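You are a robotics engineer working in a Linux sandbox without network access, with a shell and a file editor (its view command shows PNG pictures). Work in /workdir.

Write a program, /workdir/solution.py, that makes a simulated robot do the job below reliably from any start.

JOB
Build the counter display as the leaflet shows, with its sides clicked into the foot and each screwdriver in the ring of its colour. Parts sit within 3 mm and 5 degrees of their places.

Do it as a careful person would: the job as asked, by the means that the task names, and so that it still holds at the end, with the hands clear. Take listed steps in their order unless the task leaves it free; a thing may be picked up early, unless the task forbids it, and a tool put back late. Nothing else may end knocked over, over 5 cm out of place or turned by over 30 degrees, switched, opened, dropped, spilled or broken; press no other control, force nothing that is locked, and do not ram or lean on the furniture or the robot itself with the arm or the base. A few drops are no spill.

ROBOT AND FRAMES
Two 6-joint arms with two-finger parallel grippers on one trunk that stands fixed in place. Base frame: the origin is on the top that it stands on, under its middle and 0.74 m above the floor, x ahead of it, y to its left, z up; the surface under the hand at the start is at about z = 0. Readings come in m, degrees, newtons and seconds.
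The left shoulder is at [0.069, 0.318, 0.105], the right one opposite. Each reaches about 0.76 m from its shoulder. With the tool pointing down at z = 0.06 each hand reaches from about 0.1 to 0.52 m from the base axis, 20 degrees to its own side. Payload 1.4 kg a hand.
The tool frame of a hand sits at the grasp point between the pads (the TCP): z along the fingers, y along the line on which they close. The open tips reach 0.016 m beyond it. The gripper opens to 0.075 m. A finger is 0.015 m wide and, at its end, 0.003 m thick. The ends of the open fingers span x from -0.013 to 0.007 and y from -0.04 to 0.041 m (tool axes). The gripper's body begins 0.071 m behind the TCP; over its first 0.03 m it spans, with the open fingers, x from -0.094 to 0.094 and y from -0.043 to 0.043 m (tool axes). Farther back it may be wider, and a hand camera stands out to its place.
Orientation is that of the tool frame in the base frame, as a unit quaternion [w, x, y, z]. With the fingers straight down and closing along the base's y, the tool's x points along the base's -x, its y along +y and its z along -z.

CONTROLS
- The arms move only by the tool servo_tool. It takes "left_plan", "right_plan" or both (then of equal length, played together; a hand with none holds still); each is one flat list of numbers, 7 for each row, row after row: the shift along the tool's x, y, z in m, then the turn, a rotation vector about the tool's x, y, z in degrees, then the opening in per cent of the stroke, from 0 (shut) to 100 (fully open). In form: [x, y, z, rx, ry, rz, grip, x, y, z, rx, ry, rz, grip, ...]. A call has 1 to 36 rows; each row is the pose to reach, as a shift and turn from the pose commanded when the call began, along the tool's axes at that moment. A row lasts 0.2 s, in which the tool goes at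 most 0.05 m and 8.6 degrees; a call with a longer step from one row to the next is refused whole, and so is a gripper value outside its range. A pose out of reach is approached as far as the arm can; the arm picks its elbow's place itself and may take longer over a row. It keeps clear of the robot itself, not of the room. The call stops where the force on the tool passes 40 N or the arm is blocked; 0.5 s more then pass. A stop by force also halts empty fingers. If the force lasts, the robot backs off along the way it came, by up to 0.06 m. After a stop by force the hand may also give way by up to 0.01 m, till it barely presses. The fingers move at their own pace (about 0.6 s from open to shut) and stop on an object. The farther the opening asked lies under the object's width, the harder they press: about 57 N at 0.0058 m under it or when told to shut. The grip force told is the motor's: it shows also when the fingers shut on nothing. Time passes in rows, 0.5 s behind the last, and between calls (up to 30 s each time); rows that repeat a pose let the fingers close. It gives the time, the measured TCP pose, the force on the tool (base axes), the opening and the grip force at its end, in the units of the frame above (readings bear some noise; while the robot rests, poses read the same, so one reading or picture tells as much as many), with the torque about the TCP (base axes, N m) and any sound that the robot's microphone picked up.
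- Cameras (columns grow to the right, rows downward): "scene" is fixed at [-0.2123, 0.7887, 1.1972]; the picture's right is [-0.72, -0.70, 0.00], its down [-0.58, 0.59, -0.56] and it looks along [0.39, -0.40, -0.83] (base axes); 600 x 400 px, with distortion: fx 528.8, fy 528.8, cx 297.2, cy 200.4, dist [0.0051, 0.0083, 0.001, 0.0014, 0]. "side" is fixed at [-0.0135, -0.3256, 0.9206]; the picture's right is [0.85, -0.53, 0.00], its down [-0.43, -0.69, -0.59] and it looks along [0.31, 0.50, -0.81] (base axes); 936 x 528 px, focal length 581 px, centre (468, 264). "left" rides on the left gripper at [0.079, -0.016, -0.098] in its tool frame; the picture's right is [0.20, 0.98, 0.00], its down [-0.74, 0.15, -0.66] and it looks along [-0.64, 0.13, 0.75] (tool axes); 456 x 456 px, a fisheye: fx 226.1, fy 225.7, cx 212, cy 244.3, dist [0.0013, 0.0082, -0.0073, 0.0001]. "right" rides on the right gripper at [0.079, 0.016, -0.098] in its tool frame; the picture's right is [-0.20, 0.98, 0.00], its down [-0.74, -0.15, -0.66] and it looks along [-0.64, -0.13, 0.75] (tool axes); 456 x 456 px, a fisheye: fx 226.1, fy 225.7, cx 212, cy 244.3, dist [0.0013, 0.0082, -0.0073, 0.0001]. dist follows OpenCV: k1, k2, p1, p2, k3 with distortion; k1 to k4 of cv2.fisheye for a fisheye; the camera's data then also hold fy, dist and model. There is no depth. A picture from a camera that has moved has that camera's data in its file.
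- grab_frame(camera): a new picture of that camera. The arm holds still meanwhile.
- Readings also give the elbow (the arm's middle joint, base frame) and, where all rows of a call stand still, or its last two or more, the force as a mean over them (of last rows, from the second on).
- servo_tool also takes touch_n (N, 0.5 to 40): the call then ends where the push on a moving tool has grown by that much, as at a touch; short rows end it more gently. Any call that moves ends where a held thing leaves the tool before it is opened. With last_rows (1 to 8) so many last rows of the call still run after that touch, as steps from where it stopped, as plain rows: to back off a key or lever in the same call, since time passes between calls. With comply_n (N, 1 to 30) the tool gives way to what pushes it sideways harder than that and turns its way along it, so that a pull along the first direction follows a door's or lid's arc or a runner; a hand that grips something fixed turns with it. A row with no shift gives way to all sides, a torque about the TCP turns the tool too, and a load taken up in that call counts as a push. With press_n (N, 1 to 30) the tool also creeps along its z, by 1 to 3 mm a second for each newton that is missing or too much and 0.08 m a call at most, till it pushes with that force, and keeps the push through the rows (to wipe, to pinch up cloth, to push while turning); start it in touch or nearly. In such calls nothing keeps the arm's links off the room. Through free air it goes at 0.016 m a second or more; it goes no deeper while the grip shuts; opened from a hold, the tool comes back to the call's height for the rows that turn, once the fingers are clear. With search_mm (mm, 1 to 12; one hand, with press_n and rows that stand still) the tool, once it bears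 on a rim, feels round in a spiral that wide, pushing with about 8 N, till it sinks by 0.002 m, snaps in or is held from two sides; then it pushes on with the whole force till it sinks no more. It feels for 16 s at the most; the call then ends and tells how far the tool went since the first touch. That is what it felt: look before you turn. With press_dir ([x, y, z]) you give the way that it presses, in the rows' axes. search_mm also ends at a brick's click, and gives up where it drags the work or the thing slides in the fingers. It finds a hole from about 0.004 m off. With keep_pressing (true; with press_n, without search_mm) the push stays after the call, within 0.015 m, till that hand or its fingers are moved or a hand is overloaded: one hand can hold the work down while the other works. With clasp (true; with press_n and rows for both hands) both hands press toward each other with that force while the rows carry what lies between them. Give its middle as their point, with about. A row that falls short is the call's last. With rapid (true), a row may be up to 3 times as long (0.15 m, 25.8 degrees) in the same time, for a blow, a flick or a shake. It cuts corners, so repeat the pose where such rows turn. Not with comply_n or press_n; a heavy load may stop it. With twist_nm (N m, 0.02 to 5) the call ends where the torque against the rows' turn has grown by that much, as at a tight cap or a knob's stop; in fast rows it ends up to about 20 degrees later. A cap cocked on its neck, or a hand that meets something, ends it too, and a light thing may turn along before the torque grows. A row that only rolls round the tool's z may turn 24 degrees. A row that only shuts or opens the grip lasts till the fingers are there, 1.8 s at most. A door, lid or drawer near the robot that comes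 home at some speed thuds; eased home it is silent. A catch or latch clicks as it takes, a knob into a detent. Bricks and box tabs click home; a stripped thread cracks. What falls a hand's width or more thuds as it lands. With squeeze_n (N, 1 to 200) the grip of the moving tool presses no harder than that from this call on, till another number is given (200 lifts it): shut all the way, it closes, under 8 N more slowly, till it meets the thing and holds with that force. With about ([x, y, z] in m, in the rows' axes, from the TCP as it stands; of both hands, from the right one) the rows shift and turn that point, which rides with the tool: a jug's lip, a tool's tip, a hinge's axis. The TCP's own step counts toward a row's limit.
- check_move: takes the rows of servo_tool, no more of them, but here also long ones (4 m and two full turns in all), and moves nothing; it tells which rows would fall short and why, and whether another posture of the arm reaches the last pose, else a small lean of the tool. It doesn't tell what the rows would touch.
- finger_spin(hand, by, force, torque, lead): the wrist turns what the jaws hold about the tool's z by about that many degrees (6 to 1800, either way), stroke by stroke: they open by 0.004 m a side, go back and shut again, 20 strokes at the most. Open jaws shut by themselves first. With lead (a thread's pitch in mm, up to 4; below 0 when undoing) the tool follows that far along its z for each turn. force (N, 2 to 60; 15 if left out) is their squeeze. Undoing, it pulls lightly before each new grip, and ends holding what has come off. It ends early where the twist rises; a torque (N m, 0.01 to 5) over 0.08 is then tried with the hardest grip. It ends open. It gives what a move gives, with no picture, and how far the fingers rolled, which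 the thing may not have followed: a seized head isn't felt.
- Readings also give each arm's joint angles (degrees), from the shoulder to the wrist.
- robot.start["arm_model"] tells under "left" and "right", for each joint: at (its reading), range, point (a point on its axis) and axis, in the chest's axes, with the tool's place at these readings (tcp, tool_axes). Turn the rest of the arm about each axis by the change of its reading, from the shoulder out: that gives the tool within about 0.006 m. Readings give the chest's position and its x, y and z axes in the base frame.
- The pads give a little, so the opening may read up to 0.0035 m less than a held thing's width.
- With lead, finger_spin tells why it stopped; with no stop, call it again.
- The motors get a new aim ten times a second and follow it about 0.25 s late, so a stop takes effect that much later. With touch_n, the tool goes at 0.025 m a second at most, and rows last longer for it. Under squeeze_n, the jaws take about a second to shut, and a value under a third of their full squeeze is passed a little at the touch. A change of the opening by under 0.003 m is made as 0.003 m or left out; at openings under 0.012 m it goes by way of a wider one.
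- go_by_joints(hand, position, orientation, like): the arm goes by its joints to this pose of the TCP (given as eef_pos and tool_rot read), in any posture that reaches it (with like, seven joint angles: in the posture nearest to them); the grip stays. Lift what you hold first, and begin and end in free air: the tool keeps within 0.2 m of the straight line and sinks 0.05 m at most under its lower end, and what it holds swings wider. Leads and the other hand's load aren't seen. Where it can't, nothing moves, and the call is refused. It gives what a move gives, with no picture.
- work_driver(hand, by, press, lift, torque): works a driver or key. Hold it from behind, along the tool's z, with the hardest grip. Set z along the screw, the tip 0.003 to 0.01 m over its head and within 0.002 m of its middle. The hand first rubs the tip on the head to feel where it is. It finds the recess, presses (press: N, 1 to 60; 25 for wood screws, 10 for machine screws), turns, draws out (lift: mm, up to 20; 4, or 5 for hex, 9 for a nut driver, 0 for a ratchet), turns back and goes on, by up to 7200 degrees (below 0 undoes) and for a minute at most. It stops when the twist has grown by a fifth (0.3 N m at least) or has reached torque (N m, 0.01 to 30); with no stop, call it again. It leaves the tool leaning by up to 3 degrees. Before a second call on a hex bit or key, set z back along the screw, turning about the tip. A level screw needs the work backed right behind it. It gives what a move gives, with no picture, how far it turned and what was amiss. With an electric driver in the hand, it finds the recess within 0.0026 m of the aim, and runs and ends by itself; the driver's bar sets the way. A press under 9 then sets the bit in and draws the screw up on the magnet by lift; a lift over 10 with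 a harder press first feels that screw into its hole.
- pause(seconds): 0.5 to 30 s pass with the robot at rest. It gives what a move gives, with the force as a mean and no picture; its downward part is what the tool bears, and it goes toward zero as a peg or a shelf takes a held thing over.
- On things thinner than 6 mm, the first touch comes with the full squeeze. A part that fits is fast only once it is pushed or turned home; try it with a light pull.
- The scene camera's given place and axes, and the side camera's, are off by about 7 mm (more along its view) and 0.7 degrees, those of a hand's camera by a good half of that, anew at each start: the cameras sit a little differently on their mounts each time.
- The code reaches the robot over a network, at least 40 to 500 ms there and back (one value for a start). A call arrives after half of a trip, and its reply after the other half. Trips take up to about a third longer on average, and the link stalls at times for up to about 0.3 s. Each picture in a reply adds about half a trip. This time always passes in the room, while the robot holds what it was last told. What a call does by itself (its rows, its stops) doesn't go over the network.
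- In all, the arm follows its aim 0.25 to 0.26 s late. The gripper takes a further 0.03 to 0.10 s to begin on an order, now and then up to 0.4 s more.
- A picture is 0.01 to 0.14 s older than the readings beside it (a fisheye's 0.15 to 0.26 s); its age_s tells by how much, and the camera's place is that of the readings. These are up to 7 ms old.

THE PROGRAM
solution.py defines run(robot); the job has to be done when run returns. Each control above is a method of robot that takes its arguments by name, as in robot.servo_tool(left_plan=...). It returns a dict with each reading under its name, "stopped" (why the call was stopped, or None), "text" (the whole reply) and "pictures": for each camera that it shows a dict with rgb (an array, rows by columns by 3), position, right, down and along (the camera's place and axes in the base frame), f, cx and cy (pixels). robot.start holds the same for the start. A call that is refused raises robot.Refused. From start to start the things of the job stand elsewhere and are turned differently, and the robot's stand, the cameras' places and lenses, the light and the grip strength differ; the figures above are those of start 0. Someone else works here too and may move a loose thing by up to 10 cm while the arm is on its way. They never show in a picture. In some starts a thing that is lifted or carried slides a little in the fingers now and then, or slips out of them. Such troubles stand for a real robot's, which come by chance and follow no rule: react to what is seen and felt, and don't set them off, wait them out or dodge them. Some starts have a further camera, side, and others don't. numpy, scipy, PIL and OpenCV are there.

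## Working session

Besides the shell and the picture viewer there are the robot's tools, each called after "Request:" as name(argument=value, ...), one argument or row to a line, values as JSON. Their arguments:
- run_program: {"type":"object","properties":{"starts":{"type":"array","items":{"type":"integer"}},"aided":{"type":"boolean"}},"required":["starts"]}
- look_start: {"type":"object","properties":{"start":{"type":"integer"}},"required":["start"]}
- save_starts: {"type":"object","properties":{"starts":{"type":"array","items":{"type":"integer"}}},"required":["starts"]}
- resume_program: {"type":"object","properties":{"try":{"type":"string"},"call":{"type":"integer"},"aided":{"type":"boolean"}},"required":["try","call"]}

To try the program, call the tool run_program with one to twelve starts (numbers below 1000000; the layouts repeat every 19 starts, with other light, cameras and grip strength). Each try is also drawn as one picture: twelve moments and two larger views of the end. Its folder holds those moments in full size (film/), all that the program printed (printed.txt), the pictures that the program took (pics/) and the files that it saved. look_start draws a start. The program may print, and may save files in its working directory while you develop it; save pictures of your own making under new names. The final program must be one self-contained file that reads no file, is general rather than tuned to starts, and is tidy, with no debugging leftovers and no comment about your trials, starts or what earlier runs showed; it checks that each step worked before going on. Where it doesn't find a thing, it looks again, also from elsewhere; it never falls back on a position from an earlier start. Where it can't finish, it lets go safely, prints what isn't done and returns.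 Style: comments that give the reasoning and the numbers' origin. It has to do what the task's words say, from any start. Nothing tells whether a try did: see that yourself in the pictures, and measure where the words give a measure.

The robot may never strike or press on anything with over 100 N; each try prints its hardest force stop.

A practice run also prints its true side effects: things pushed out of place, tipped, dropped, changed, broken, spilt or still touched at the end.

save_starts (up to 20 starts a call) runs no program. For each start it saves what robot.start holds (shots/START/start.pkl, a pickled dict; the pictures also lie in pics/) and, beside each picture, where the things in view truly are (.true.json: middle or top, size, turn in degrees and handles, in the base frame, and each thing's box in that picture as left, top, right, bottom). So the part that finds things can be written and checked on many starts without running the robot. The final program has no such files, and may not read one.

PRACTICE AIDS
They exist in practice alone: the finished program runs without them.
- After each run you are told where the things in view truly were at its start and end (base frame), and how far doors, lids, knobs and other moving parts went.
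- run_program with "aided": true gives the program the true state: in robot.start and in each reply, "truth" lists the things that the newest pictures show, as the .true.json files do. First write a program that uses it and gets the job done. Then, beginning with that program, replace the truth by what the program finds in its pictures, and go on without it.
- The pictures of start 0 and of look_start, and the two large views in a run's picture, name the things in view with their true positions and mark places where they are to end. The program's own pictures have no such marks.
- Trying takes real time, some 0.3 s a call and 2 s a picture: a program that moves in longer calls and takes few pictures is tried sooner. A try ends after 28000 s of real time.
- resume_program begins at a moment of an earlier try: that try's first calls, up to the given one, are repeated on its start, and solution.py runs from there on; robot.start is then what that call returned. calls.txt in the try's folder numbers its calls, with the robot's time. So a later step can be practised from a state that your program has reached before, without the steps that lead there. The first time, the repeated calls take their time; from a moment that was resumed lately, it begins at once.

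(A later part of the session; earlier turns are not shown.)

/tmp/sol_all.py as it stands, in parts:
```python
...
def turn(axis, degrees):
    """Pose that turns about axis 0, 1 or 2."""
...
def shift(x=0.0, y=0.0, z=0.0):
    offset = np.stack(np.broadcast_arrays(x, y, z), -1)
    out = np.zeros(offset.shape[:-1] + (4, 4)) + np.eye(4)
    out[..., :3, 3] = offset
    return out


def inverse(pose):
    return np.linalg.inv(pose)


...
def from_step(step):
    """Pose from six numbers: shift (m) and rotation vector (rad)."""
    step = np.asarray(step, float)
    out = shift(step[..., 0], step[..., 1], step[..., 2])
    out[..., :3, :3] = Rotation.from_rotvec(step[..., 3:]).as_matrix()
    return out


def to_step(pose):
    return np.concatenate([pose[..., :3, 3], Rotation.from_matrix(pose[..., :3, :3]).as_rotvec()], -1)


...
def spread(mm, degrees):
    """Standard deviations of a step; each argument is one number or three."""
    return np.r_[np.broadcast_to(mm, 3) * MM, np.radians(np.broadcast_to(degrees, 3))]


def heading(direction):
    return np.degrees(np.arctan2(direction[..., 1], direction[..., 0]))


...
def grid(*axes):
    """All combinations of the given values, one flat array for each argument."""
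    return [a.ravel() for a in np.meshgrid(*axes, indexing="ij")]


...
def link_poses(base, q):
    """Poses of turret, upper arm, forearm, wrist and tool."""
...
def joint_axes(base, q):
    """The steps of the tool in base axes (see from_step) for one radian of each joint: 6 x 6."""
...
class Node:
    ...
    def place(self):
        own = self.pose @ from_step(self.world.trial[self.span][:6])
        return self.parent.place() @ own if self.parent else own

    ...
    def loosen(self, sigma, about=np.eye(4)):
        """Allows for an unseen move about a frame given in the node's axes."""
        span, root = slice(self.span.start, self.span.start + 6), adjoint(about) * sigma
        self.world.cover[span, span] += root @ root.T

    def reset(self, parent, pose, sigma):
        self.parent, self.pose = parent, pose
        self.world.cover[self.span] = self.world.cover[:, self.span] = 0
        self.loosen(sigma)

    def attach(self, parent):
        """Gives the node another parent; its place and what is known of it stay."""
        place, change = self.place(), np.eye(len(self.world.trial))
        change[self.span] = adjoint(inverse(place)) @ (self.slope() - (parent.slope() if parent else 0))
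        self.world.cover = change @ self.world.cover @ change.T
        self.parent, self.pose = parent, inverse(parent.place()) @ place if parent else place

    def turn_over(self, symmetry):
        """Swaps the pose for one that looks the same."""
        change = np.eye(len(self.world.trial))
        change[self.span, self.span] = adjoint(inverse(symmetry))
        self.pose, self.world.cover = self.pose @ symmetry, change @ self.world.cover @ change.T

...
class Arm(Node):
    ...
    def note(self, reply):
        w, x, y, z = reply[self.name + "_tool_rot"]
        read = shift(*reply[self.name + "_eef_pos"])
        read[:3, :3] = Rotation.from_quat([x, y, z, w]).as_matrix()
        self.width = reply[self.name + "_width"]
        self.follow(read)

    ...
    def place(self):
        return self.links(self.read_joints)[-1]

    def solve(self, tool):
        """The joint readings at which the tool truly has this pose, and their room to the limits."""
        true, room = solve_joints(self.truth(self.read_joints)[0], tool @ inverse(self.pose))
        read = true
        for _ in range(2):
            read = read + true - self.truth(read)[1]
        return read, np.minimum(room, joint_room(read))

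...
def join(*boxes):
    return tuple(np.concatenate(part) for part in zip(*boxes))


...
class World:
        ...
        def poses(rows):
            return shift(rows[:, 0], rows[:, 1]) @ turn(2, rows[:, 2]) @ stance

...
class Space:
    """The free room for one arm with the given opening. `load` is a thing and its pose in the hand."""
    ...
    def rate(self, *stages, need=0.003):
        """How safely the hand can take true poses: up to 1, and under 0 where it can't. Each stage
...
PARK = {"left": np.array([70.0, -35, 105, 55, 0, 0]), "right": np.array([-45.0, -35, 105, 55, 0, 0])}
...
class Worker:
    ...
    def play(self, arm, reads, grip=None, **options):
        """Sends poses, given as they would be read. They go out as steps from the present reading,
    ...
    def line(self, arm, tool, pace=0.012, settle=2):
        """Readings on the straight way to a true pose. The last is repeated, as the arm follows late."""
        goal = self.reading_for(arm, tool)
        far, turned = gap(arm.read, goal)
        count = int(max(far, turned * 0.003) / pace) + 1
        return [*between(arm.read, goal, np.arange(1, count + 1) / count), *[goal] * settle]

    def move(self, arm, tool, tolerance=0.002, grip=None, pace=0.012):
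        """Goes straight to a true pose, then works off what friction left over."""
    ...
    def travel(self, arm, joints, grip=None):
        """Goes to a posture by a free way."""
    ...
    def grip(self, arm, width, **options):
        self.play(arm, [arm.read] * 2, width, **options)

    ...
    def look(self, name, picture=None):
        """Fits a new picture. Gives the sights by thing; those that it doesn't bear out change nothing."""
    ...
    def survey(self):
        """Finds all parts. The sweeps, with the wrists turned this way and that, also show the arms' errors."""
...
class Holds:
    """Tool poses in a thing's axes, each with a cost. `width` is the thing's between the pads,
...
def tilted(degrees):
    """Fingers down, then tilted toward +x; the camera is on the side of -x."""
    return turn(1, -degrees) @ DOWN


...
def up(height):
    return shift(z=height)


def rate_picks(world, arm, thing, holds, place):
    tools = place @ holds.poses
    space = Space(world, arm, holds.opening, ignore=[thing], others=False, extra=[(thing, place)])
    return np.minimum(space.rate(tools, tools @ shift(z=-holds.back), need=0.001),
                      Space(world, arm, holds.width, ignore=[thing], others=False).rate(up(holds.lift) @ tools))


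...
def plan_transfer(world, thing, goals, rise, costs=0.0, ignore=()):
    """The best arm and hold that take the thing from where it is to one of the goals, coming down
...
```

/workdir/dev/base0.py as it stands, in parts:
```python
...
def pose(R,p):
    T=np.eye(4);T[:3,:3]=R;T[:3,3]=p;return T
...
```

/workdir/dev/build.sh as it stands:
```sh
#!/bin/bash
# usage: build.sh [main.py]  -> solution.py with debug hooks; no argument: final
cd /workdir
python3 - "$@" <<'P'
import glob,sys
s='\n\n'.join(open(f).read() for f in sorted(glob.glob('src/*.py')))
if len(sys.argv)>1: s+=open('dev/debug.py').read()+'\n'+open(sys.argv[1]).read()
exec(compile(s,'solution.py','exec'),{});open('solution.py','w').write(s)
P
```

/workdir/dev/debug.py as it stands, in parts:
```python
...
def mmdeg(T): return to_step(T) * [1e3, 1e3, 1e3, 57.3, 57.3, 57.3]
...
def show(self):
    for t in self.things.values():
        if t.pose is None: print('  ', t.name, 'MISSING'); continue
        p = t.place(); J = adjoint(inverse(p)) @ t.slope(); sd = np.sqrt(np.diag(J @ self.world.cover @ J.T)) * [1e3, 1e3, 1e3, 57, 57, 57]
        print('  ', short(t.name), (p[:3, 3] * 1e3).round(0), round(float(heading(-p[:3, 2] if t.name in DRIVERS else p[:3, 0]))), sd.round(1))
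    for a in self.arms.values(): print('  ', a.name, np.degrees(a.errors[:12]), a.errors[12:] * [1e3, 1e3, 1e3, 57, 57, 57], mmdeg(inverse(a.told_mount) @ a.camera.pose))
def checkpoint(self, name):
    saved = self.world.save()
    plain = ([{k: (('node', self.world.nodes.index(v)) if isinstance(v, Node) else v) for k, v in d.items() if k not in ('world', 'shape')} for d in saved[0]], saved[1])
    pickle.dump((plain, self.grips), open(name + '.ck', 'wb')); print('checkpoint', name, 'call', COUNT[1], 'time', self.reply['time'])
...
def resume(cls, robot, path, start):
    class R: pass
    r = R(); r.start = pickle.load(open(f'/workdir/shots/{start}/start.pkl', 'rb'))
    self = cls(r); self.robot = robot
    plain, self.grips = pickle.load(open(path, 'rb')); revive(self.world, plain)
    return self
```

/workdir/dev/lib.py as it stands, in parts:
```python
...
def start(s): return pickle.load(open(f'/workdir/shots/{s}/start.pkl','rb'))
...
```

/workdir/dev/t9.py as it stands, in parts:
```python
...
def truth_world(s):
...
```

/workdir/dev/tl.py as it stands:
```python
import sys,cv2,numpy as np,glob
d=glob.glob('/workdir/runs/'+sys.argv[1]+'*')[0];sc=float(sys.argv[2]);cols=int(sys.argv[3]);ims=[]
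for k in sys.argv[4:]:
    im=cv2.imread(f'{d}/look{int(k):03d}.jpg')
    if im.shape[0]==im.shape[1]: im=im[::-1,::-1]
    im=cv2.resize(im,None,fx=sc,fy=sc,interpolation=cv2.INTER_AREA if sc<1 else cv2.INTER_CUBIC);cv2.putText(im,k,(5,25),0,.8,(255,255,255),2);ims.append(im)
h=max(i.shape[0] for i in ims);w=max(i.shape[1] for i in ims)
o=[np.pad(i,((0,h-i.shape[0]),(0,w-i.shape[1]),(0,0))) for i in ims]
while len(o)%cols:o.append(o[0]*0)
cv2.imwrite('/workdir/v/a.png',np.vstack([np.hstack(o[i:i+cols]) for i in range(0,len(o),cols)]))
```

```bash
cd /workdir; cat > dev/t10.py <<'E'
from t9 import *
def sign_holds2():
    y, way, tilt = grid(np.arange(-0.12, 0.121, 0.02), [-90, 90], np.arange(-50, 91, 5))
    z=np.full(len(y),.1)
    z2,way2,tilt2=grid([.06,.075,.09],[-90,90],np.arange(40,121,5))
    y2=-np.sign(way2)*.12
    z3,way3,tilt3=grid([.06,.075,.09,.1],[-90,90],-np.arange(40,121,5))
    y3=np.sign(way3)*.12
    y,z,way,tilt=np.r_[y,y2,y3],np.r_[z,z2,z3],np.r_[way,way2,way3],np.r_[tilt,tilt2,tilt3]
    return Holds(shift(0, y, z) @ turn(2, way) @ tilted(tilt), np.abs(y) * 4 + np.abs(tilt) / 300, 0.005, 0.03, 0.03, 0.025),np.c_[y*1e3,z*1e3,way,tilt]
for s in range(19):
    w=truth_world(s);W=w.world;T=w.things;F=T['foot'].place()
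    for n,p in {'first side':shift(0,.11,.026),'second side':shift(0,-.11,.026),'three-hole rail':shift(.012,0,.122),'two-hole rail':shift(-.038,0,.074)}.items(): T[n].reset(T['foot'],p,spread(.1,.1))
    H,par=sign_holds2();sign=T['sign']
    goals=F@shift(.051,0,.162)@turn(2,np.array([0,180]))
    out=[]
    for arm in W.arms.values():
        pk=rate_picks(W,arm,sign,H,sign.place())
        sp=Space(W,arm,.013,ignore=[sign],others=False,extra=[(sign,goals[0])])
        sp2=Space(W,arm,.013,ignore=[sign],others=False)
        pl=np.max([np.minimum(sp.rate(g@H.poses,g@H.poses@shift(z=-.025),need=.0005),sp2.rate(up(.04)@g@H.poses)) for g in goals],0)
        both=np.minimum(pk,pl);k=(both-H.costs*.5).argmax() if both.max()<=0 else np.where(both>0,both-H.costs*.5,-9).argmax()
        kp=np.where(pl>0,pl-H.costs*.5,-9).argmax()
        out.append(f'{arm.name[0]} pick{(pk>0).sum():3d} place{(pl>0).sum():3d} {par[kp] if pl.max()>0 else ""} both{(both>0).sum():3d} '+(f'{par[k]} {pk[k]:.1f} {pl[k]:.1f}' if both.max()>0 else ''))
    print(s,F[:2,3],round(float(heading(F[:3,0]))),sign.place()[:2,3],' | '.join(out))
E
cd dev; python3 t10.py
```

```text
0 [0.33 0.16] 11 [ 0.37 -0.19] l pick  0 place  0  both  0  | r pick138 place 72 [-40. 100.  90.  75.] both  4 [ 40. 100. -90.  75.] 0.5 0.4
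1 [0.33 0.37] -6 [0.28 0.01] l pick115 place  0  both  0  | r pick162 place 78 [-80. 100.  90.  85.] both  0 
2 [0.3  0.33] 0 [0.34 0.  ] l pick165 place  0  both  0  | r pick143 place 88 [ 80. 100. -90.  80.] both  0 
3 [0.35 0.16] -5 [ 0.29 -0.16] l pick 20 place  0  both  0  | r pick203 place142 [-20. 100.  90.  65.] both 12 [ 20. 100. -90.  65.] 0.8 0.4
4 [0.34 0.36] 5 [0.24 0.03] l pick 98 place  0  both  0  | r pick149 place 54 [-100.  100.   90.   90.] both  0 
5 [0.34 0.18] -3 [ 0.35 -0.19] l pick 42 place  0  both  0  | r pick218 place136 [-40. 100.  90.  65.] both 37 [ 40. 100. -90.  65.] 1.0 0.4
6 [0.36 0.34] 1 [0.34 0.01] l pick127 place  0  both  0  | r pick205 place 64 [-80. 100.  90.  90.] both  0 
7 [ 0.31 -0.06] 5 [ 0.33 -0.39] l pick  0 place160 [-20. 100.  90.  50.] both  0  | r pick177 place  6 [-20. 100.  90.  65.] both  3 [ 20. 100. -90.  65.] 0.6 0.4
8 [0.32 0.36] 7 [0.32 0.03] l pick188 place  0  both  0  | r pick112 place 54 [-100.  100.   90.   90.] both  0 
9 [ 0.31 -0.05] 8 [ 0.34 -0.4 ] l pick  0 place176 [-20. 100.  90.  50.] both  0  | r pick198 place  6 [ 20. 100. -90.  70.] both  2 [ 20. 100. -90.  70.] 0.4 0.4
10 [0.29 0.17] 0 [ 0.32 -0.21] l pick  2 place  0  both  0  | r pick167 place156 [-20. 100.  90.  65.] both 24 [ 20. 100. -90.  65.] 0.7 0.4
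11 [ 0.32 -0.05] 18 [ 0.36 -0.39] l pick  0 place194 [-20. 100.  90.  45.] both  0  | r pick135 place  0  both  0 
12 [0.34 0.27] 8 [ 0.24 -0.08] l pick116 place  0  both  0  | r pick126 place 72 [-80. 100.  90.  80.] both  0 
13 [0.33 0.25] 0 [ 0.3 -0.1] l pick 90 place  0  both  0  | r pick168 place110 [-40. 100.  90.  75.] both  2 [ 40. 100. -90.  75.] 0.5 0.4
14 [0.35 0.12] -2 [ 0.31 -0.25] l pick  0 place  0  both  0  | r pick108 place138 [-20. 100.  90.  65.] both  0 
15 [0.33 0.26] -5 [ 0.33 -0.12] l pick 92 place  0  both  0  | r pick185 place118 [ 40. 100. -90.  75.] both  6 [ 40. 100. -90.  75.] 0.6 0.4
16 [0.35 0.34] -4 [0.37 0.01] l pick204 place  0  both  0  | r pick139 place 76 [-80. 100.  90.  85.] both  4 [ 80. 100. -90.  85.] 0.9 0.4
17 [0.35 0.09] 2 [ 0.33 -0.26] l pick  0 place  8 [ 20. 100. -90.  65.] both  0  | r pick136 place134 [-20. 100.  90.  65.] both  4 [ 20. 100. -90.  65.] 0.4 0.4
18 [ 0.34 -0.04] 1 [ 0.36 -0.39] l pick  0 place158 [-20. 100.  90.  60.] both  0  | r pick146 place 22 [-20. 100.  90.  60.] both 11 [ 20. 100. -90.  60.] 1.0 0.4
```

```bash
cd /workdir
cat > src/g_handling.py <<'E'
# ---------------------------------------------------------------------------------------------
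# Taking and placing parts
# ---------------------------------------------------------------------------------------------

class Handler(Worker):
    def park(self, arm):
        if np.abs(arm.read_joints - PARK[arm.name]).max() > 5:
            self.travel(arm, PARK[arm.name])

    def other(self, arm):
        return next(each for each in self.arms.values() if each is not arm)

    def go(self, arm, tool):
        self.travel(arm, arm.solve(tool)[0])

    def take(self, thing, plan):
        arm, holds = plan.arm, plan.holds

        def tool(back=0.0):
            return thing.place() @ plan.hold @ shift(z=-back)

        self.park(self.other(arm))
        self.grip(arm, holds.opening)
        self.go(arm, tool(holds.back))
        thing.loosen(spread(1, 0.5))
        self.look(arm.name)
        self.move(arm, tool(holds.back))
        self.look(arm.name)
        self.move(arm, tool(), pace=0.008)
        self.look(arm.name)
        self.move(arm, tool(), 0.001)
        self.clamp(arm, thing, plan.hold)
        self.move(arm, up(holds.lift) @ arm.place(), 0.004, pace=0.006)
        self.look(arm.name)

    def clamp(self, arm, thing, hold):
        """Shuts the fingers. They centre the thing and turn it flat to their pads."""
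        slip = to_step(inverse(arm.place()) @ thing.place() @ hold) * [1, 0, 1, 0, 1, 0]
        self.grip(arm, 0)
        thing.reset(arm, from_step(slip) @ inverse(hold), np.zeros(6))
        thing.loosen(spread((1.5, 0.4, 1.5), (0.7, 1.5, 0.7)), inverse(thing.pose))
E
cat > dev/x2.py <<'E'
def rel(self, thing, base, goal): return mmdeg(inverse(base.place() @ goal) @ thing.place()).round(2)
def run(robot):
    self=Handler(robot)
    self.survey(); show(self); checkpoint(self,'survey')
    T=self.things; foot=T['foot']
    if abs(heading(foot.place()[:3,0]))>90: foot.turn_over(turn(2,180))
    for name,y in (('first side',.11),('second side',-.11)):
        thing=T[name]; goal=shift(0,y,.026)
        plan=plan_transfer(self.world,thing,(foot.place()@goal)[None],.04); arm=plan.arm
        print(arm.name,plan.score,mmdeg(plan.hold))
        self.take(thing,plan); print('width',arm.width,'hold',mmdeg(thing.pose@plan.hold))
        tool=lambda h: foot.place()@up(h)@goal@inverse(thing.pose)
        self.go(arm,tool(.04)); self.look(arm.name); print(rel(self,thing,foot,goal))
        checkpoint(self,name[:3]+'_above')
        for k in range(4):
            self.play(arm,self.line(arm,tool(.025)))
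            print('  read',rel(self,thing,foot,goal))
            self.look(arm.name); print('  seen',rel(self,thing,foot,goal),'hold',mmdeg(thing.pose@plan.hold))
        down=inverse(arm.place())[:3,:3]@[0,0,-1]
        self.play(arm,[arm.read]*3,press_n=25,press_dir=down.tolist(),search_mm=4)
        print('  read',rel(self,thing,foot,goal))
        self.look(arm.name); print('  seen',rel(self,thing,foot,goal),'hold',mmdeg(thing.pose@plan.hold))
        self.grip(arm,.03); thing.attach(foot); thing.loosen(spread(1,1))
        self.move(arm,arm.place()@shift(z=-.045),.005)
        self.look(arm.name); print('  seen',rel(self,thing,foot,goal))
        checkpoint(self,name[:3]+'_done')
E
dev/build.sh dev/x2.py
```

```text
(no output)
```

Request:
run_program(
  starts=[0],
)

```text
start 0: the program ran to its end; ended at 228 s after 101 calls; force stops 0; side effects: none; picture: runs/010_start0/film.png
truly, at the start (base frame, m): display foot middle [0.331, 0.159, 0.013], turned -79.0 degrees; display sign middle [0.37, -0.194, 0.06], turned 11.0 degrees; green stubby screwdriver middle [0.22, 0.363, 0.013], turned -1.0 degrees; orange stubby screwdriver middle [0.157, 0.452, 0.013], turned 7.0 degrees; two-hole rail middle [0.151, 0.21, 0.007], turned 96.0 degrees; red screwdriver middle [0.366, 0.425, 0.013], turned 92.0 degrees; blue screwdriver middle [0.466, 0.491, 0.013], turned 89.0 degrees; yellow screwdriver middle [0.4, 0.356, 0.013], turned 95.0 degrees; three-hole rail middle [0.489, 0.133, 0.007], turned -88.0 degrees; stepped display side middle [0.304, -0.064, 0.101], turned -79.0 degrees; stepped display side middle [0.318, -0.133, 0.101], turned -79.0 degrees; yellow bit holder carton middle [0.245, 0.71, 0.008], turned 5.0 degrees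; clear model cover middle [0.425, -0.37, 0.012], turned -90.0 degrees; yellow selector cam middle [0.265, -0.273, 0.029], turned -20.0 degrees; toothed ratchet wheel middle [0.275, -0.36, 0.025], turned -90.0 degrees; slotted panel rest middle [0.357, -0.125, 0.013], turned -79.0 degrees
truly, at the end (base frame, m): display foot middle [0.331, 0.159, 0.013], turned -79.0 degrees; display sign middle [0.37, -0.194, 0.06], turned 11.0 degrees; green stubby screwdriver middle [0.22, 0.363, 0.013], turned -1.0 degrees; orange stubby screwdriver middle [0.157, 0.452, 0.013], turned 7.0 degrees; two-hole rail middle [0.151, 0.21, 0.007], turned 96.0 degrees; red screwdriver middle [0.366, 0.425, 0.013], turned 92.0 degrees; blue screwdriver middle [0.466, 0.491, 0.013], turned 89.0 degrees; yellow screwdriver middle [0.4, 0.356, 0.013], turned 95.0 degrees; three-hole rail middle [0.489, 0.133, 0.007], turned -88.0 degrees; stepped display side middle [0.301, 0.265, 0.113], turned -79.0 degrees; stepped display side middle [0.344, 0.049, 0.113], turned -78.0 degrees; slotted panel rest middle [0.357, -0.125, 0.013], turned -79.0 degrees; display leaflet middle [0.624, 0.165, 0.133], turned -90.0 degrees; yellow selector cam middle [0.265, -0.273, 0.029], turned -20.0 degrees; yellow bit holder carton middle [0.245, 0.71, 0.008], turned 5.0 degrees; green grease tin middle [0.395, 0.72, 0.008], turned -90.0 degrees
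truly, parts that move: brown mailer right inner wall turns from 90 (shut) to 0 (open) degrees: -0 at the start, -0 to -0 on the way, -0 at the end
16 red:0.71/7
width 0.0083 hold [ 1.36  0.07  0.02  0.11 -0.09  0.08]
  look 27 right c87 t193 [ 0.3  1.2  0.6 -0.  -0.1  0. ] first:0.12/75 foot:0.91/117 rest:0.99/59 leaflet:0.79/45 sign:0.75/34 second:0.96/86 three:0.92/162 yellow:0.66/20 blue:0.68/19
[ 4.15 -1.82 46.84 -0.18 -0.71 -0.48]
checkpoint sec_above call 87 time 192.8
  read [ 2.04 -2.2  21.29 -0.75 -0.21 -0.05]
  look 28 right c89 t196 [ 0.4  0.  -0.   0.1 -0.  -0. ] first:0.14/50 foot:0.90/125 rest:0.99/62 leaflet:0.82/43 sign:0.94/34 second:0.97/86 three:0.92/168 yellow:0.50/20 blue:0.91/15
  seen [ 1.65 -1.91 21.53 -0.72  0.02 -0.  ] hold [ 1.39  0.11  0.04  0.03 -0.03  0.07]
  read [ 1.25 -1.27 22.16 -0.42 -0.06 -0.25]
  look 29 right c91 t198 [-0.1 -0.1 -0.2  0.   0.  -0. ] first:0.11/56 foot:0.90/124 rest:0.99/62 leaflet:0.83/43 sign:0.96/34 second:0.98/86 three:0.92/168 yellow:0.57/20 blue:0.89/15
  seen [ 1.   -1.3  22.7  -0.43  0.04 -0.13] hold [ 1.37  0.12  0.06  0.04 -0.02  0.07]
  read [ 2.27 -0.9  26.49  0.08 -0.57 -0.28]
  look 30 right c93 t200 [ 0.2 -0.2  0.1 -0.   0.   0. ] first:0.11/64 foot:0.90/122 rest:0.99/62 leaflet:0.82/43 sign:0.95/34 second:0.96/86 three:0.91/166 yellow:0.59/20 blue:0.81/15
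  seen [ 1.92 -0.73 26.86  0.07 -0.61 -0.17] hold [ 1.39  0.1   0.03  0.09 -0.03  0.08]
  read [ 2.78 -0.62 26.4   0.13 -0.65 -0.19]
  look 31 right c95 t202 [ 0.  -0.1 -0.3 -0.   0.  -0. ] first:0.11/62 foot:0.89/122 rest:0.99/62 leaflet:0.80/43 sign:0.95/34 second:0.96/86 three:0.92/167 yellow:0.69/20 blue:0.89/15
  seen [ 2.25 -0.61 26.86  0.05 -0.7  -0.15] hold [ 1.4   0.18 -0.    0.13 -0.07  0.03]
   play 96 {'press_n': 25, 'press_dir': [0.5088624590934419, -0.0032984795684887036, 0.8608415172131924], 'search_mm': 4} -> None F [-2.9, 0.6, 14.2] w 0.0083 ["right joints allow a turn about the tool's z of: [70.0, -160.0]", 'the right tool went since the first touch: [0.0028, 0.0001, -0.002]']
  read [13.94  1.32 16.7   1.19 -7.06  1.53]
  look 32 right c97 t222 [ 0.3  1.3 -0.3 -0.4  0.1 -0. ] first:0.18/77 foot:0.76/104 rest:0.99/58 leaflet:0.86/45 sign:1.00/30 second:0.76/80 three:0.95/167 yellow:0.67/19 blue:0.89/15
  seen [13.42  0.65 19.74  0.7  -6.81  1.8 ] hold [ 1.23 -0.22 -0.31  0.45  0.55 -0.34]
  look 33 right c101 t227 [-0.  -0.9  0.8  0.3 -0.1  0. ] first:0.23/133 foot:0.73/141 rest:0.97/63 leaflet:0.90/37 sign:1.00/34 second:0.56/125 three:0.93/161 yellow:0.64/18 blue:0.86/11
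  seen [  6.41   1.09 -19.79   1.15  -1.96   0.8 ]
checkpoint sec_done call 101 time 227.2
```

```bash
cd /workdir; sed -n '/checkpoint survey/,/look 27/p' runs/010_start0/printed.txt | cut -c1-330; python3 dev/tl.py 010 0.55 3 15 17 18 22 23 24
```

```text
checkpoint survey call 29 time 82.6
left 1.375 [  3.     0.    80.     0.   145.01   0.  ]
  look 12 left c33 t95 [ 0.2  1.3  1.7 -0.4 -0.  -0.3] foot:0.84/178 rest:0.91/33 leaflet:0.87/17 sign:0.72/47 first:0.89/145 second:0.90/208 three:0.85/129 yellow:0.66/32 blue:0.81/33 red:0.77/40
  look 13 left c36 t98 [-0.   0.1 -0.3  0.  -0.   0. ] foot:0.86/174 rest:0.97/39 leaflet:0.97/16 sign:0.75/55 first:0.91/142 second:0.92/192 three:0.85/122 yellow:0.76/31 blue:0.89/32 red:0.78/39
  look 14 left c38 t101 [ 0.3 -0.3 -0.9 -0.  -0.2  0. ] foot:0.81/181 rest:1.00/22 leaflet:0.95/10 sign:0.91/19 first:0.92/149 second:0.98/170 three:0.80/104 yellow:0.70/32 blue:0.78/33 red:0.86/36
  look 15 left c47 t113 [ 0.5 -0.1  0.  -0.   0.  -0. ] foot:0.84/186 rest:0.97/20 leaflet:0.88/26 sign:0.64/43 first:0.90/130 second:0.92/224 three:0.84/119 yellow:0.73/33 blue:0.91/34 red:0.72/39
width 0.0083 hold [ 0.86  0.58  0.74  0.62  0.55 -0.01]
  look 16 left c49 t119 [-2.2 -1.3 -1.1  0.3 -0.1  0. ] leaflet:0.44/23 foot:0.97/99 first:0.91/130 three:0.92/181 yellow:0.92/52 blue:0.79/48 red:0.85/68 green:0.73/49
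[-0.33 -0.27 39.37  0.79  0.92  0.2 ]
checkpoint fir_above call 49 time 118.8
  read [ 1.48  0.71 25.23  0.3  -0.71 -0.39]
  look 17 left c51 t121 [-0.1 -0.  -0.1  0.1 -0.  -0. ] foot:0.97/103 leaflet:0.79/19 first:0.91/129 three:0.93/182 yellow:0.88/55 blue:0.74/48 red:0.89/70 green:0.67/44
  seen [ 0.91  1.12 24.53  0.3  -0.37 -0.49] hold [ 1.    0.65  0.79  0.54  0.6  -0.04]
  read [ 1.35  0.7  25.11  0.26 -0.57 -0.46]
  look 18 left c53 t124 [ 0.1  0.1 -0.1  0.   0.   0. ] foot:0.97/103 leaflet:0.51/19 first:0.90/129 three:0.92/182 yellow:0.86/56 blue:0.76/48 red:0.87/70 green:0.61/44
  seen [ 0.87  1.14 24.65  0.36 -0.31 -0.5 ] hold [ 1.    0.63  0.89  0.5   0.64 -0.  ]
  read [ 2.59 -0.01 26.12  0.1  -0.63 -0.16]
  look 19 left c55 t126 [ 0.3 -0.1 -0.1  0.  -0.  -0. ] foot:0.99/99 leaflet:0.71/18 first:0.88/128 three:0.91/182 yellow:0.87/59 blue:0.77/48 red:0.88/70 green:0.70/44
  seen [ 2.16  0.32 25.84  0.19 -0.47 -0.19] hold [0.97 0.59 0.75 0.45 0.61 0.02]
  read [ 2.52  0.03 26.1   0.15 -0.66 -0.16]
  look 20 left c57 t128 [ 0.1 -0.1 -0.1 -0.   0.   0. ] foot:0.96/100 leaflet:0.64/18 first:0.90/129 three:0.90/182 yellow:0.88/59 blue:0.72/48 red:0.90/70 green:0.61/44
  seen [ 2.1   0.36 25.93  0.23 -0.52 -0.16] hold [0.99 0.56 0.64 0.41 0.58 0.03]
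   play 58 {'press_n': 25, 'press_dir': [0.588914841838348, -0.010277131158549502, 0.808129748021729], 'search_mm': 4} -> None F [-1.6, 3.7, 8.3] w 0.0083 ["left joints allow a turn about the tool's z of: [160.0, -100.0]", 'the left tool went since the first touch: [0.0022, -0.0017, -0.0025]']
  read [ 19.39  -3.49  14.53   0.78 -10.68  -0.71]
  look 21 left c59 t146 [-0.   0.5  2.3 -0.7  0.3 -0.2] first:0.42/100 foot:0.89/68 leaflet:0.85/25 three:0.90/181 yellow:0.70/51 blue:0.79/49 red:0.88/72
  seen [ 20.96  -1.48  16.36   0.85 -11.19  -0.37] hold [0.99 0.56 0.64 0.41 0.59 0.03]
  look 22 left c63 t152 [ 0.5 -2.  -0.7  0.4 -0.1  0. ] first:0.16/134 foot:0.72/152 rest:1.00/14 leaflet:0.63/37 three:0.90/162 yellow:0.92/44 blue:0.88/41 red:0.84/58 green:0.68/45
  seen [-13.54  -8.79 -13.15  -0.12  -3.35  -2.22]
checkpoint fir_done call 63 time 151.8
right 1.5 [ -5.     0.    88.     0.   150.01   0.  ]
  look 23 right c67 t165 [-0.6 -1.   1.  -0.1 -0.1 -0. ] first:0.12/8 foot:0.86/111 rest:0.99/80 leaflet:0.94/28 sign:0.79/104 second:0.86/146 three:0.89/133 yellow:0.76/18 blue:0.76/16 red:0.69/6
  look 24 right c70 t169 [-0.2 -0.   0.1  0.   0.  -0. ] first:0.05/9 foot:0.86/112 rest:0.99/88 leaflet:0.94/28 sign:0.78/102 second:0.88/145 three:0.89/133 yellow:0.80/18 blue:0.75/16 red:0.65/6
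  look 25 right c75 t176 [-0.5 -0.6  0.5  0.   0.1  0.1] foot:0.79/114 rest:0.98/36 leaflet:0.91/23 sign:0.92/44 second:0.84/122 three:0.90/138 yellow:0.83/18 blue:0.98/12
  look 26 right c85 t189 [ 0.3 -0.2 -0.1 -0.   0.1 -0.1] foot:0.89/113 rest:0.97/39 leaflet:0.95/36 sign:0.95/71 second:0.98/86 three:0.88/138 yellow:0.70/20 blue:0.75/16 red:0.71/7
width 0.0083 hold [ 1.36  0.07  0.02  0.11 -0.09  0.08]
  look 27 right c87 t193 [ 0.3  1.2  0.6 -0.  -0.1  0. ] first:0.12/75 foot:0.91/117 rest:0.99/59 leaflet:0.79/45 sign:0.75/34 second:0.96/86 three:0.92/162 yellow:0.66/20 blue:0.68/19
```

View /workdir/v/a.png

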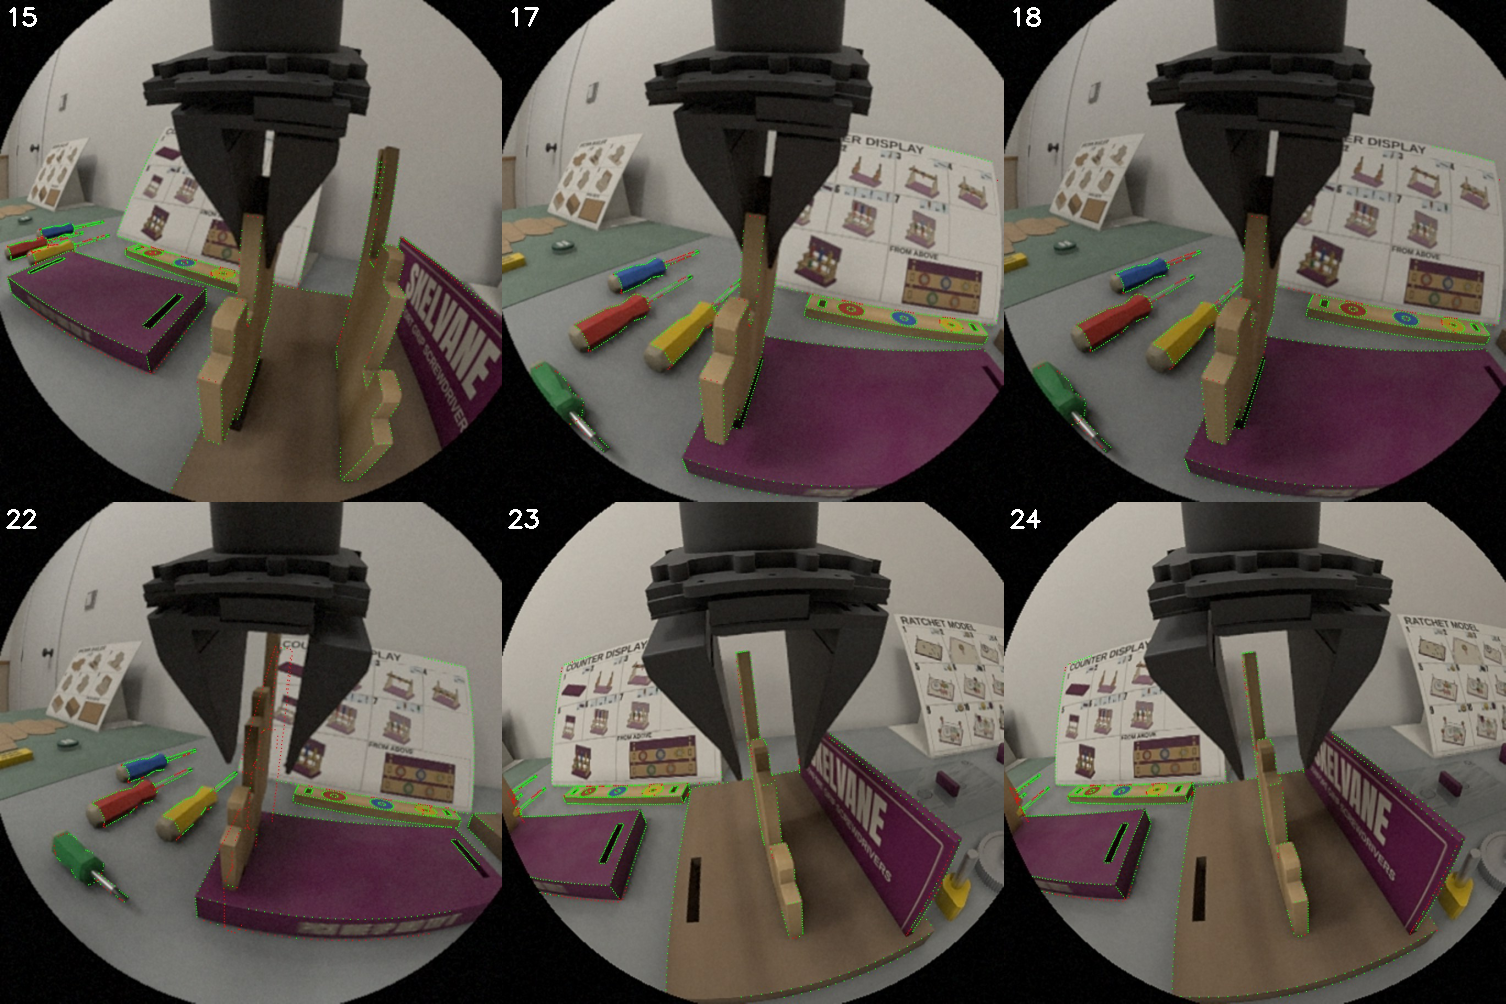

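```bash
cd /workdir; cat > dev/x3.py <<'E'
def run(robot):
    self=resume(Handler,robot,'/workdir/runs/010_start0/fir_above.ck',0)
    arm=self.arms['left']; 
    for a in self.arms.values(): a.note(robot.start)
    log=[]; qc=[arm.read_joints.copy()]
    def cmd(qs,tag):
        C=link_poses(arm.base,qc[0])[-1]
        st=to_step(inverse(C)@link_poses(arm.base,np.array(qs))[-1])
        rows=np.c_[st[:,:3],np.degrees(st[:,3:]),np.zeros(len(st))]
        r=robot.servo_tool(left_plan=rows.ravel().tolist()); arm.note(r); qc[0]=np.array(qs[-1])
        ax=joint_axes(arm.base,arm.read_joints); f=np.array(r['left_force']); m=np.array(r['left_moment'])
        tau=ax.T@np.r_[f,m+np.cross(arm.read[:3,3],f)]
        log.append((tag,qc[0].copy(),arm.read_joints.copy(),f,m,tau))
        print(tag,'c',qc[0]-q0,'r',arm.read_joints-q0,'tau',tau,'F',f,r['stopped'])
    q0=arm.read_joints.copy(); print(q0, robot.start['text'])
    s=np.array([1,-1,-1,1,1,1.])
    for a in [0,.2,.4,.6,.8,1.0,1.5,2,1.8,1.6,1.4,1.2,1.0,.8,.6,.4,.2,0,.2,.4,.6,.8]:
        cmd([q0+a*s]*3,'stair')
    for a in [0,.1,.2,.3,0,0,-.1]:
        cmd([q0+(a+1.2)*s]*2+[q0+(a+.6)*s]+[q0+a*s]*3,'same')
    for a in [0,.1,.2,.3,0,0,-.1]:
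        cmd([q0+(a+k)*s for k in (1.2,1.2,-1,-1,.8,.8,-.6,-.6,.45,.45,-.3,-.3,.2,-.1,0,0)],'dither')
    pickle.dump(log,open('log.pkl','wb'))
E
dev/build.sh dev/x3.py
```

```text
(no output)
```

Request:
resume_program(
  try="010_start0",
  call=49,
)

```text
start 0: the program ran to its end; ended at 188 s after 36 calls; force stops 0; side effects: cd side0 is still touched; picture: runs/011_start0/film.png
truly, at the start (base frame, m): display foot middle [0.331, 0.159, 0.013], turned -79.0 degrees; display sign middle [0.37, -0.194, 0.06], turned 11.0 degrees; green stubby screwdriver middle [0.22, 0.363, 0.013], turned -1.0 degrees; orange stubby screwdriver middle [0.157, 0.452, 0.013], turned 7.0 degrees; two-hole rail middle [0.151, 0.21, 0.007], turned 96.0 degrees; red screwdriver middle [0.366, 0.425, 0.013], turned 92.0 degrees; blue screwdriver middle [0.466, 0.491, 0.013], turned 89.0 degrees; yellow screwdriver middle [0.4, 0.356, 0.013], turned 95.0 degrees; three-hole rail middle [0.489, 0.133, 0.007], turned -88.0 degrees; stepped display side middle [0.304, -0.064, 0.101], turned -79.0 degrees; stepped display side middle [0.318, -0.133, 0.101], turned -79.0 degrees; yellow bit holder carton middle [0.245, 0.71, 0.008], turned 5.0 degrees; clear model cover middle [0.425, -0.37, 0.012], turned -90.0 degrees; yellow selector cam middle [0.265, -0.273, 0.029], turned -20.0 degrees; toothed ratchet wheel middle [0.275, -0.36, 0.025], turned -90.0 degrees; slotted panel rest middle [0.357, -0.125, 0.013], turned -79.0 degrees
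truly, at the end (base frame, m): display foot middle [0.331, 0.159, 0.013], turned -79.0 degrees; display sign middle [0.37, -0.194, 0.06], turned 11.0 degrees; green stubby screwdriver middle [0.22, 0.363, 0.013], turned -1.0 degrees; orange stubby screwdriver middle [0.157, 0.452, 0.013], turned 7.0 degrees; two-hole rail middle [0.151, 0.21, 0.007], turned 96.0 degrees; red screwdriver middle [0.366, 0.425, 0.013], turned 92.0 degrees; blue screwdriver middle [0.466, 0.491, 0.013], turned 89.0 degrees; yellow screwdriver middle [0.4, 0.356, 0.013], turned 95.0 degrees; three-hole rail middle [0.489, 0.133, 0.007], turned -88.0 degrees; stepped display side middle [0.31, 0.266, 0.14], turned -79.0 degrees; stepped display side middle [0.318, -0.133, 0.101], turned -79.0 degrees; wide bronze bush middle [0.27, -0.45, 0.005], turned -90.0 degrees; toothed ratchet wheel middle [0.275, -0.36, 0.025], turned -90.0 degrees; ratchet model base middle [0.325, -0.62, 0.037], turned -90.0 degrees; display leaflet middle [0.624, 0.165, 0.133], turned -90.0 degrees; yellow selector cam middle [0.265, -0.273, 0.029], turned -20.0 degrees
truly, parts that move: brown mailer right inner wall turns from 90 (shut) to 0 (open) degrees: -0 at the start, -0 to -0 on the way, -0 at the end
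0.96  0.43 -0.22  0.67  0.67] tau [ 0.36  0.22  0.72  0.45 -0.2   0.08] F [-1.2  1.6 -1.2] None
stair c [ 0.4 -0.4 -0.4  0.4  0.4  0.4] r [ 0.29 -0.97  0.37 -0.14  0.66  0.67] tau [ 0.19  0.51  0.83  0.31 -0.07  0.09] F [-0.2  1.  -2.1] None
stair c [ 0.6 -0.6 -0.6  0.6  0.6  0.6] r [ 0.79 -1.11  0.08  0.12  1.14  1.05] tau [-0.24  0.34  0.32 -0.02  0.2  -0.1 ] F [ 0.4 -1.2 -1.3] None
stair c [ 0.8 -0.8 -0.8  0.8  0.8  0.8] r [ 0.92 -1.25  0.03  0.18  1.18  1.19] tau [-0.18  0.43  0.63  0.12  0.13 -0.05] F [-0.1 -0.8 -2. ] None
same c [0. 0. 0. 0. 0. 0.] r [ 0.12 -0.74  0.24  0.01  0.38  0.44] tau [ 0.58  0.3   0.66  0.35 -0.32  0.15] F [-0.4  2.5 -1.3] None
same c [ 0.1 -0.1 -0.1  0.1  0.1  0.1] r [ 0.47 -1.04  0.3   0.06  0.94  0.89] tau [ 0.3  -0.04 -0.02  0.03 -0.16  0.04] F [0.1 1.2 0.2] None
same c [ 0.2 -0.2 -0.2  0.2  0.2  0.2] r [ 0.31 -1.19  0.38 -0.05  0.65  0.71] tau [ 0.09  0.26  0.32  0.12 -0.03  0.04] F [ 0.2  0.4 -0.8] None
same c [ 0.3 -0.3 -0.3  0.3  0.3  0.3] r [ 0.65 -1.26  0.2   0.1   0.93  0.98] tau [ 0.12  0.13  0.06  0.   -0.07  0.04] F [ 0.5  0.5 -0.2] None
same c [0. 0. 0. 0. 0. 0.] r [ 0.33 -0.98  0.42 -0.06  0.76  0.79] tau [ 0.06 -0.    0.07  0.1  -0.02  0.09] F [-0.2  0.6  0.1] None
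same c [0. 0. 0. 0. 0. 0.] r [ 0.2  -1.01  0.54 -0.24  0.66  0.71] tau [ 0.09 -0.02  0.11  0.17 -0.06  0.08] F [-0.5  0.6  0.2] None
same c [-0.1  0.1  0.1 -0.1 -0.1 -0.1] r [ 0.23 -0.8   0.53 -0.31  0.65  0.48] tau [ 0.25 -0.17 -0.23  0.   -0.18  0.08] F [0.1 1.1 0.9] None
dither c [0. 0. 0. 0. 0. 0.] r [ 0.01 -0.67  0.55 -0.52  0.34  0.58] tau [ 0.1   0.54  0.64  0.07  0.03 -0.05] F [ 0.6  0.2 -2.2] None
dither c [ 0.1 -0.1 -0.1  0.1  0.1  0.1] r [ 0.33 -0.72  0.46 -0.33  0.62  0.71] tau [-0.27  0.22  0.47  0.26  0.2  -0.06] F [-0.9 -1.1 -0.9] None
dither c [ 0.2 -0.2 -0.2  0.2  0.2  0.2] r [ 0.26 -0.82  0.34 -0.26  0.27  0.63] tau [-0.17 -0.02 -0.2  -0.11  0.11 -0.05] F [ 0.4 -0.8  0.4] None
dither c [ 0.3 -0.3 -0.3  0.3  0.3  0.3] r [ 0.45 -0.69  0.14  0.05  0.71  0.79] tau [ 0.17  0.51  1.01  0.43 -0.07  0.02] F [-0.9  0.7 -2.4] None
dither c [0. 0. 0. 0. 0. 0.] r [-0.09 -0.76  0.78 -0.46  0.15  0.27] tau [ 0.14  0.38  0.62  0.22 -0.06 -0.  ] F [-0.2  0.4 -1.6] None
dither c [0. 0. 0. 0. 0. 0.] r [ 0.1  -0.72  0.6  -0.4   0.36  0.42] tau [-0.01  0.32  0.19 -0.1   0.01  0.02] F [ 1.  -0.1 -1.1] None
dither c [-0.1  0.1  0.1 -0.1 -0.1 -0.1] r [ 0.13 -0.64  0.8  -0.8   0.34  0.47] tau [-0.08  0.19 -0.15 -0.33  0.07  0.  ] F [ 1.6 -0.3 -0.6] None
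```

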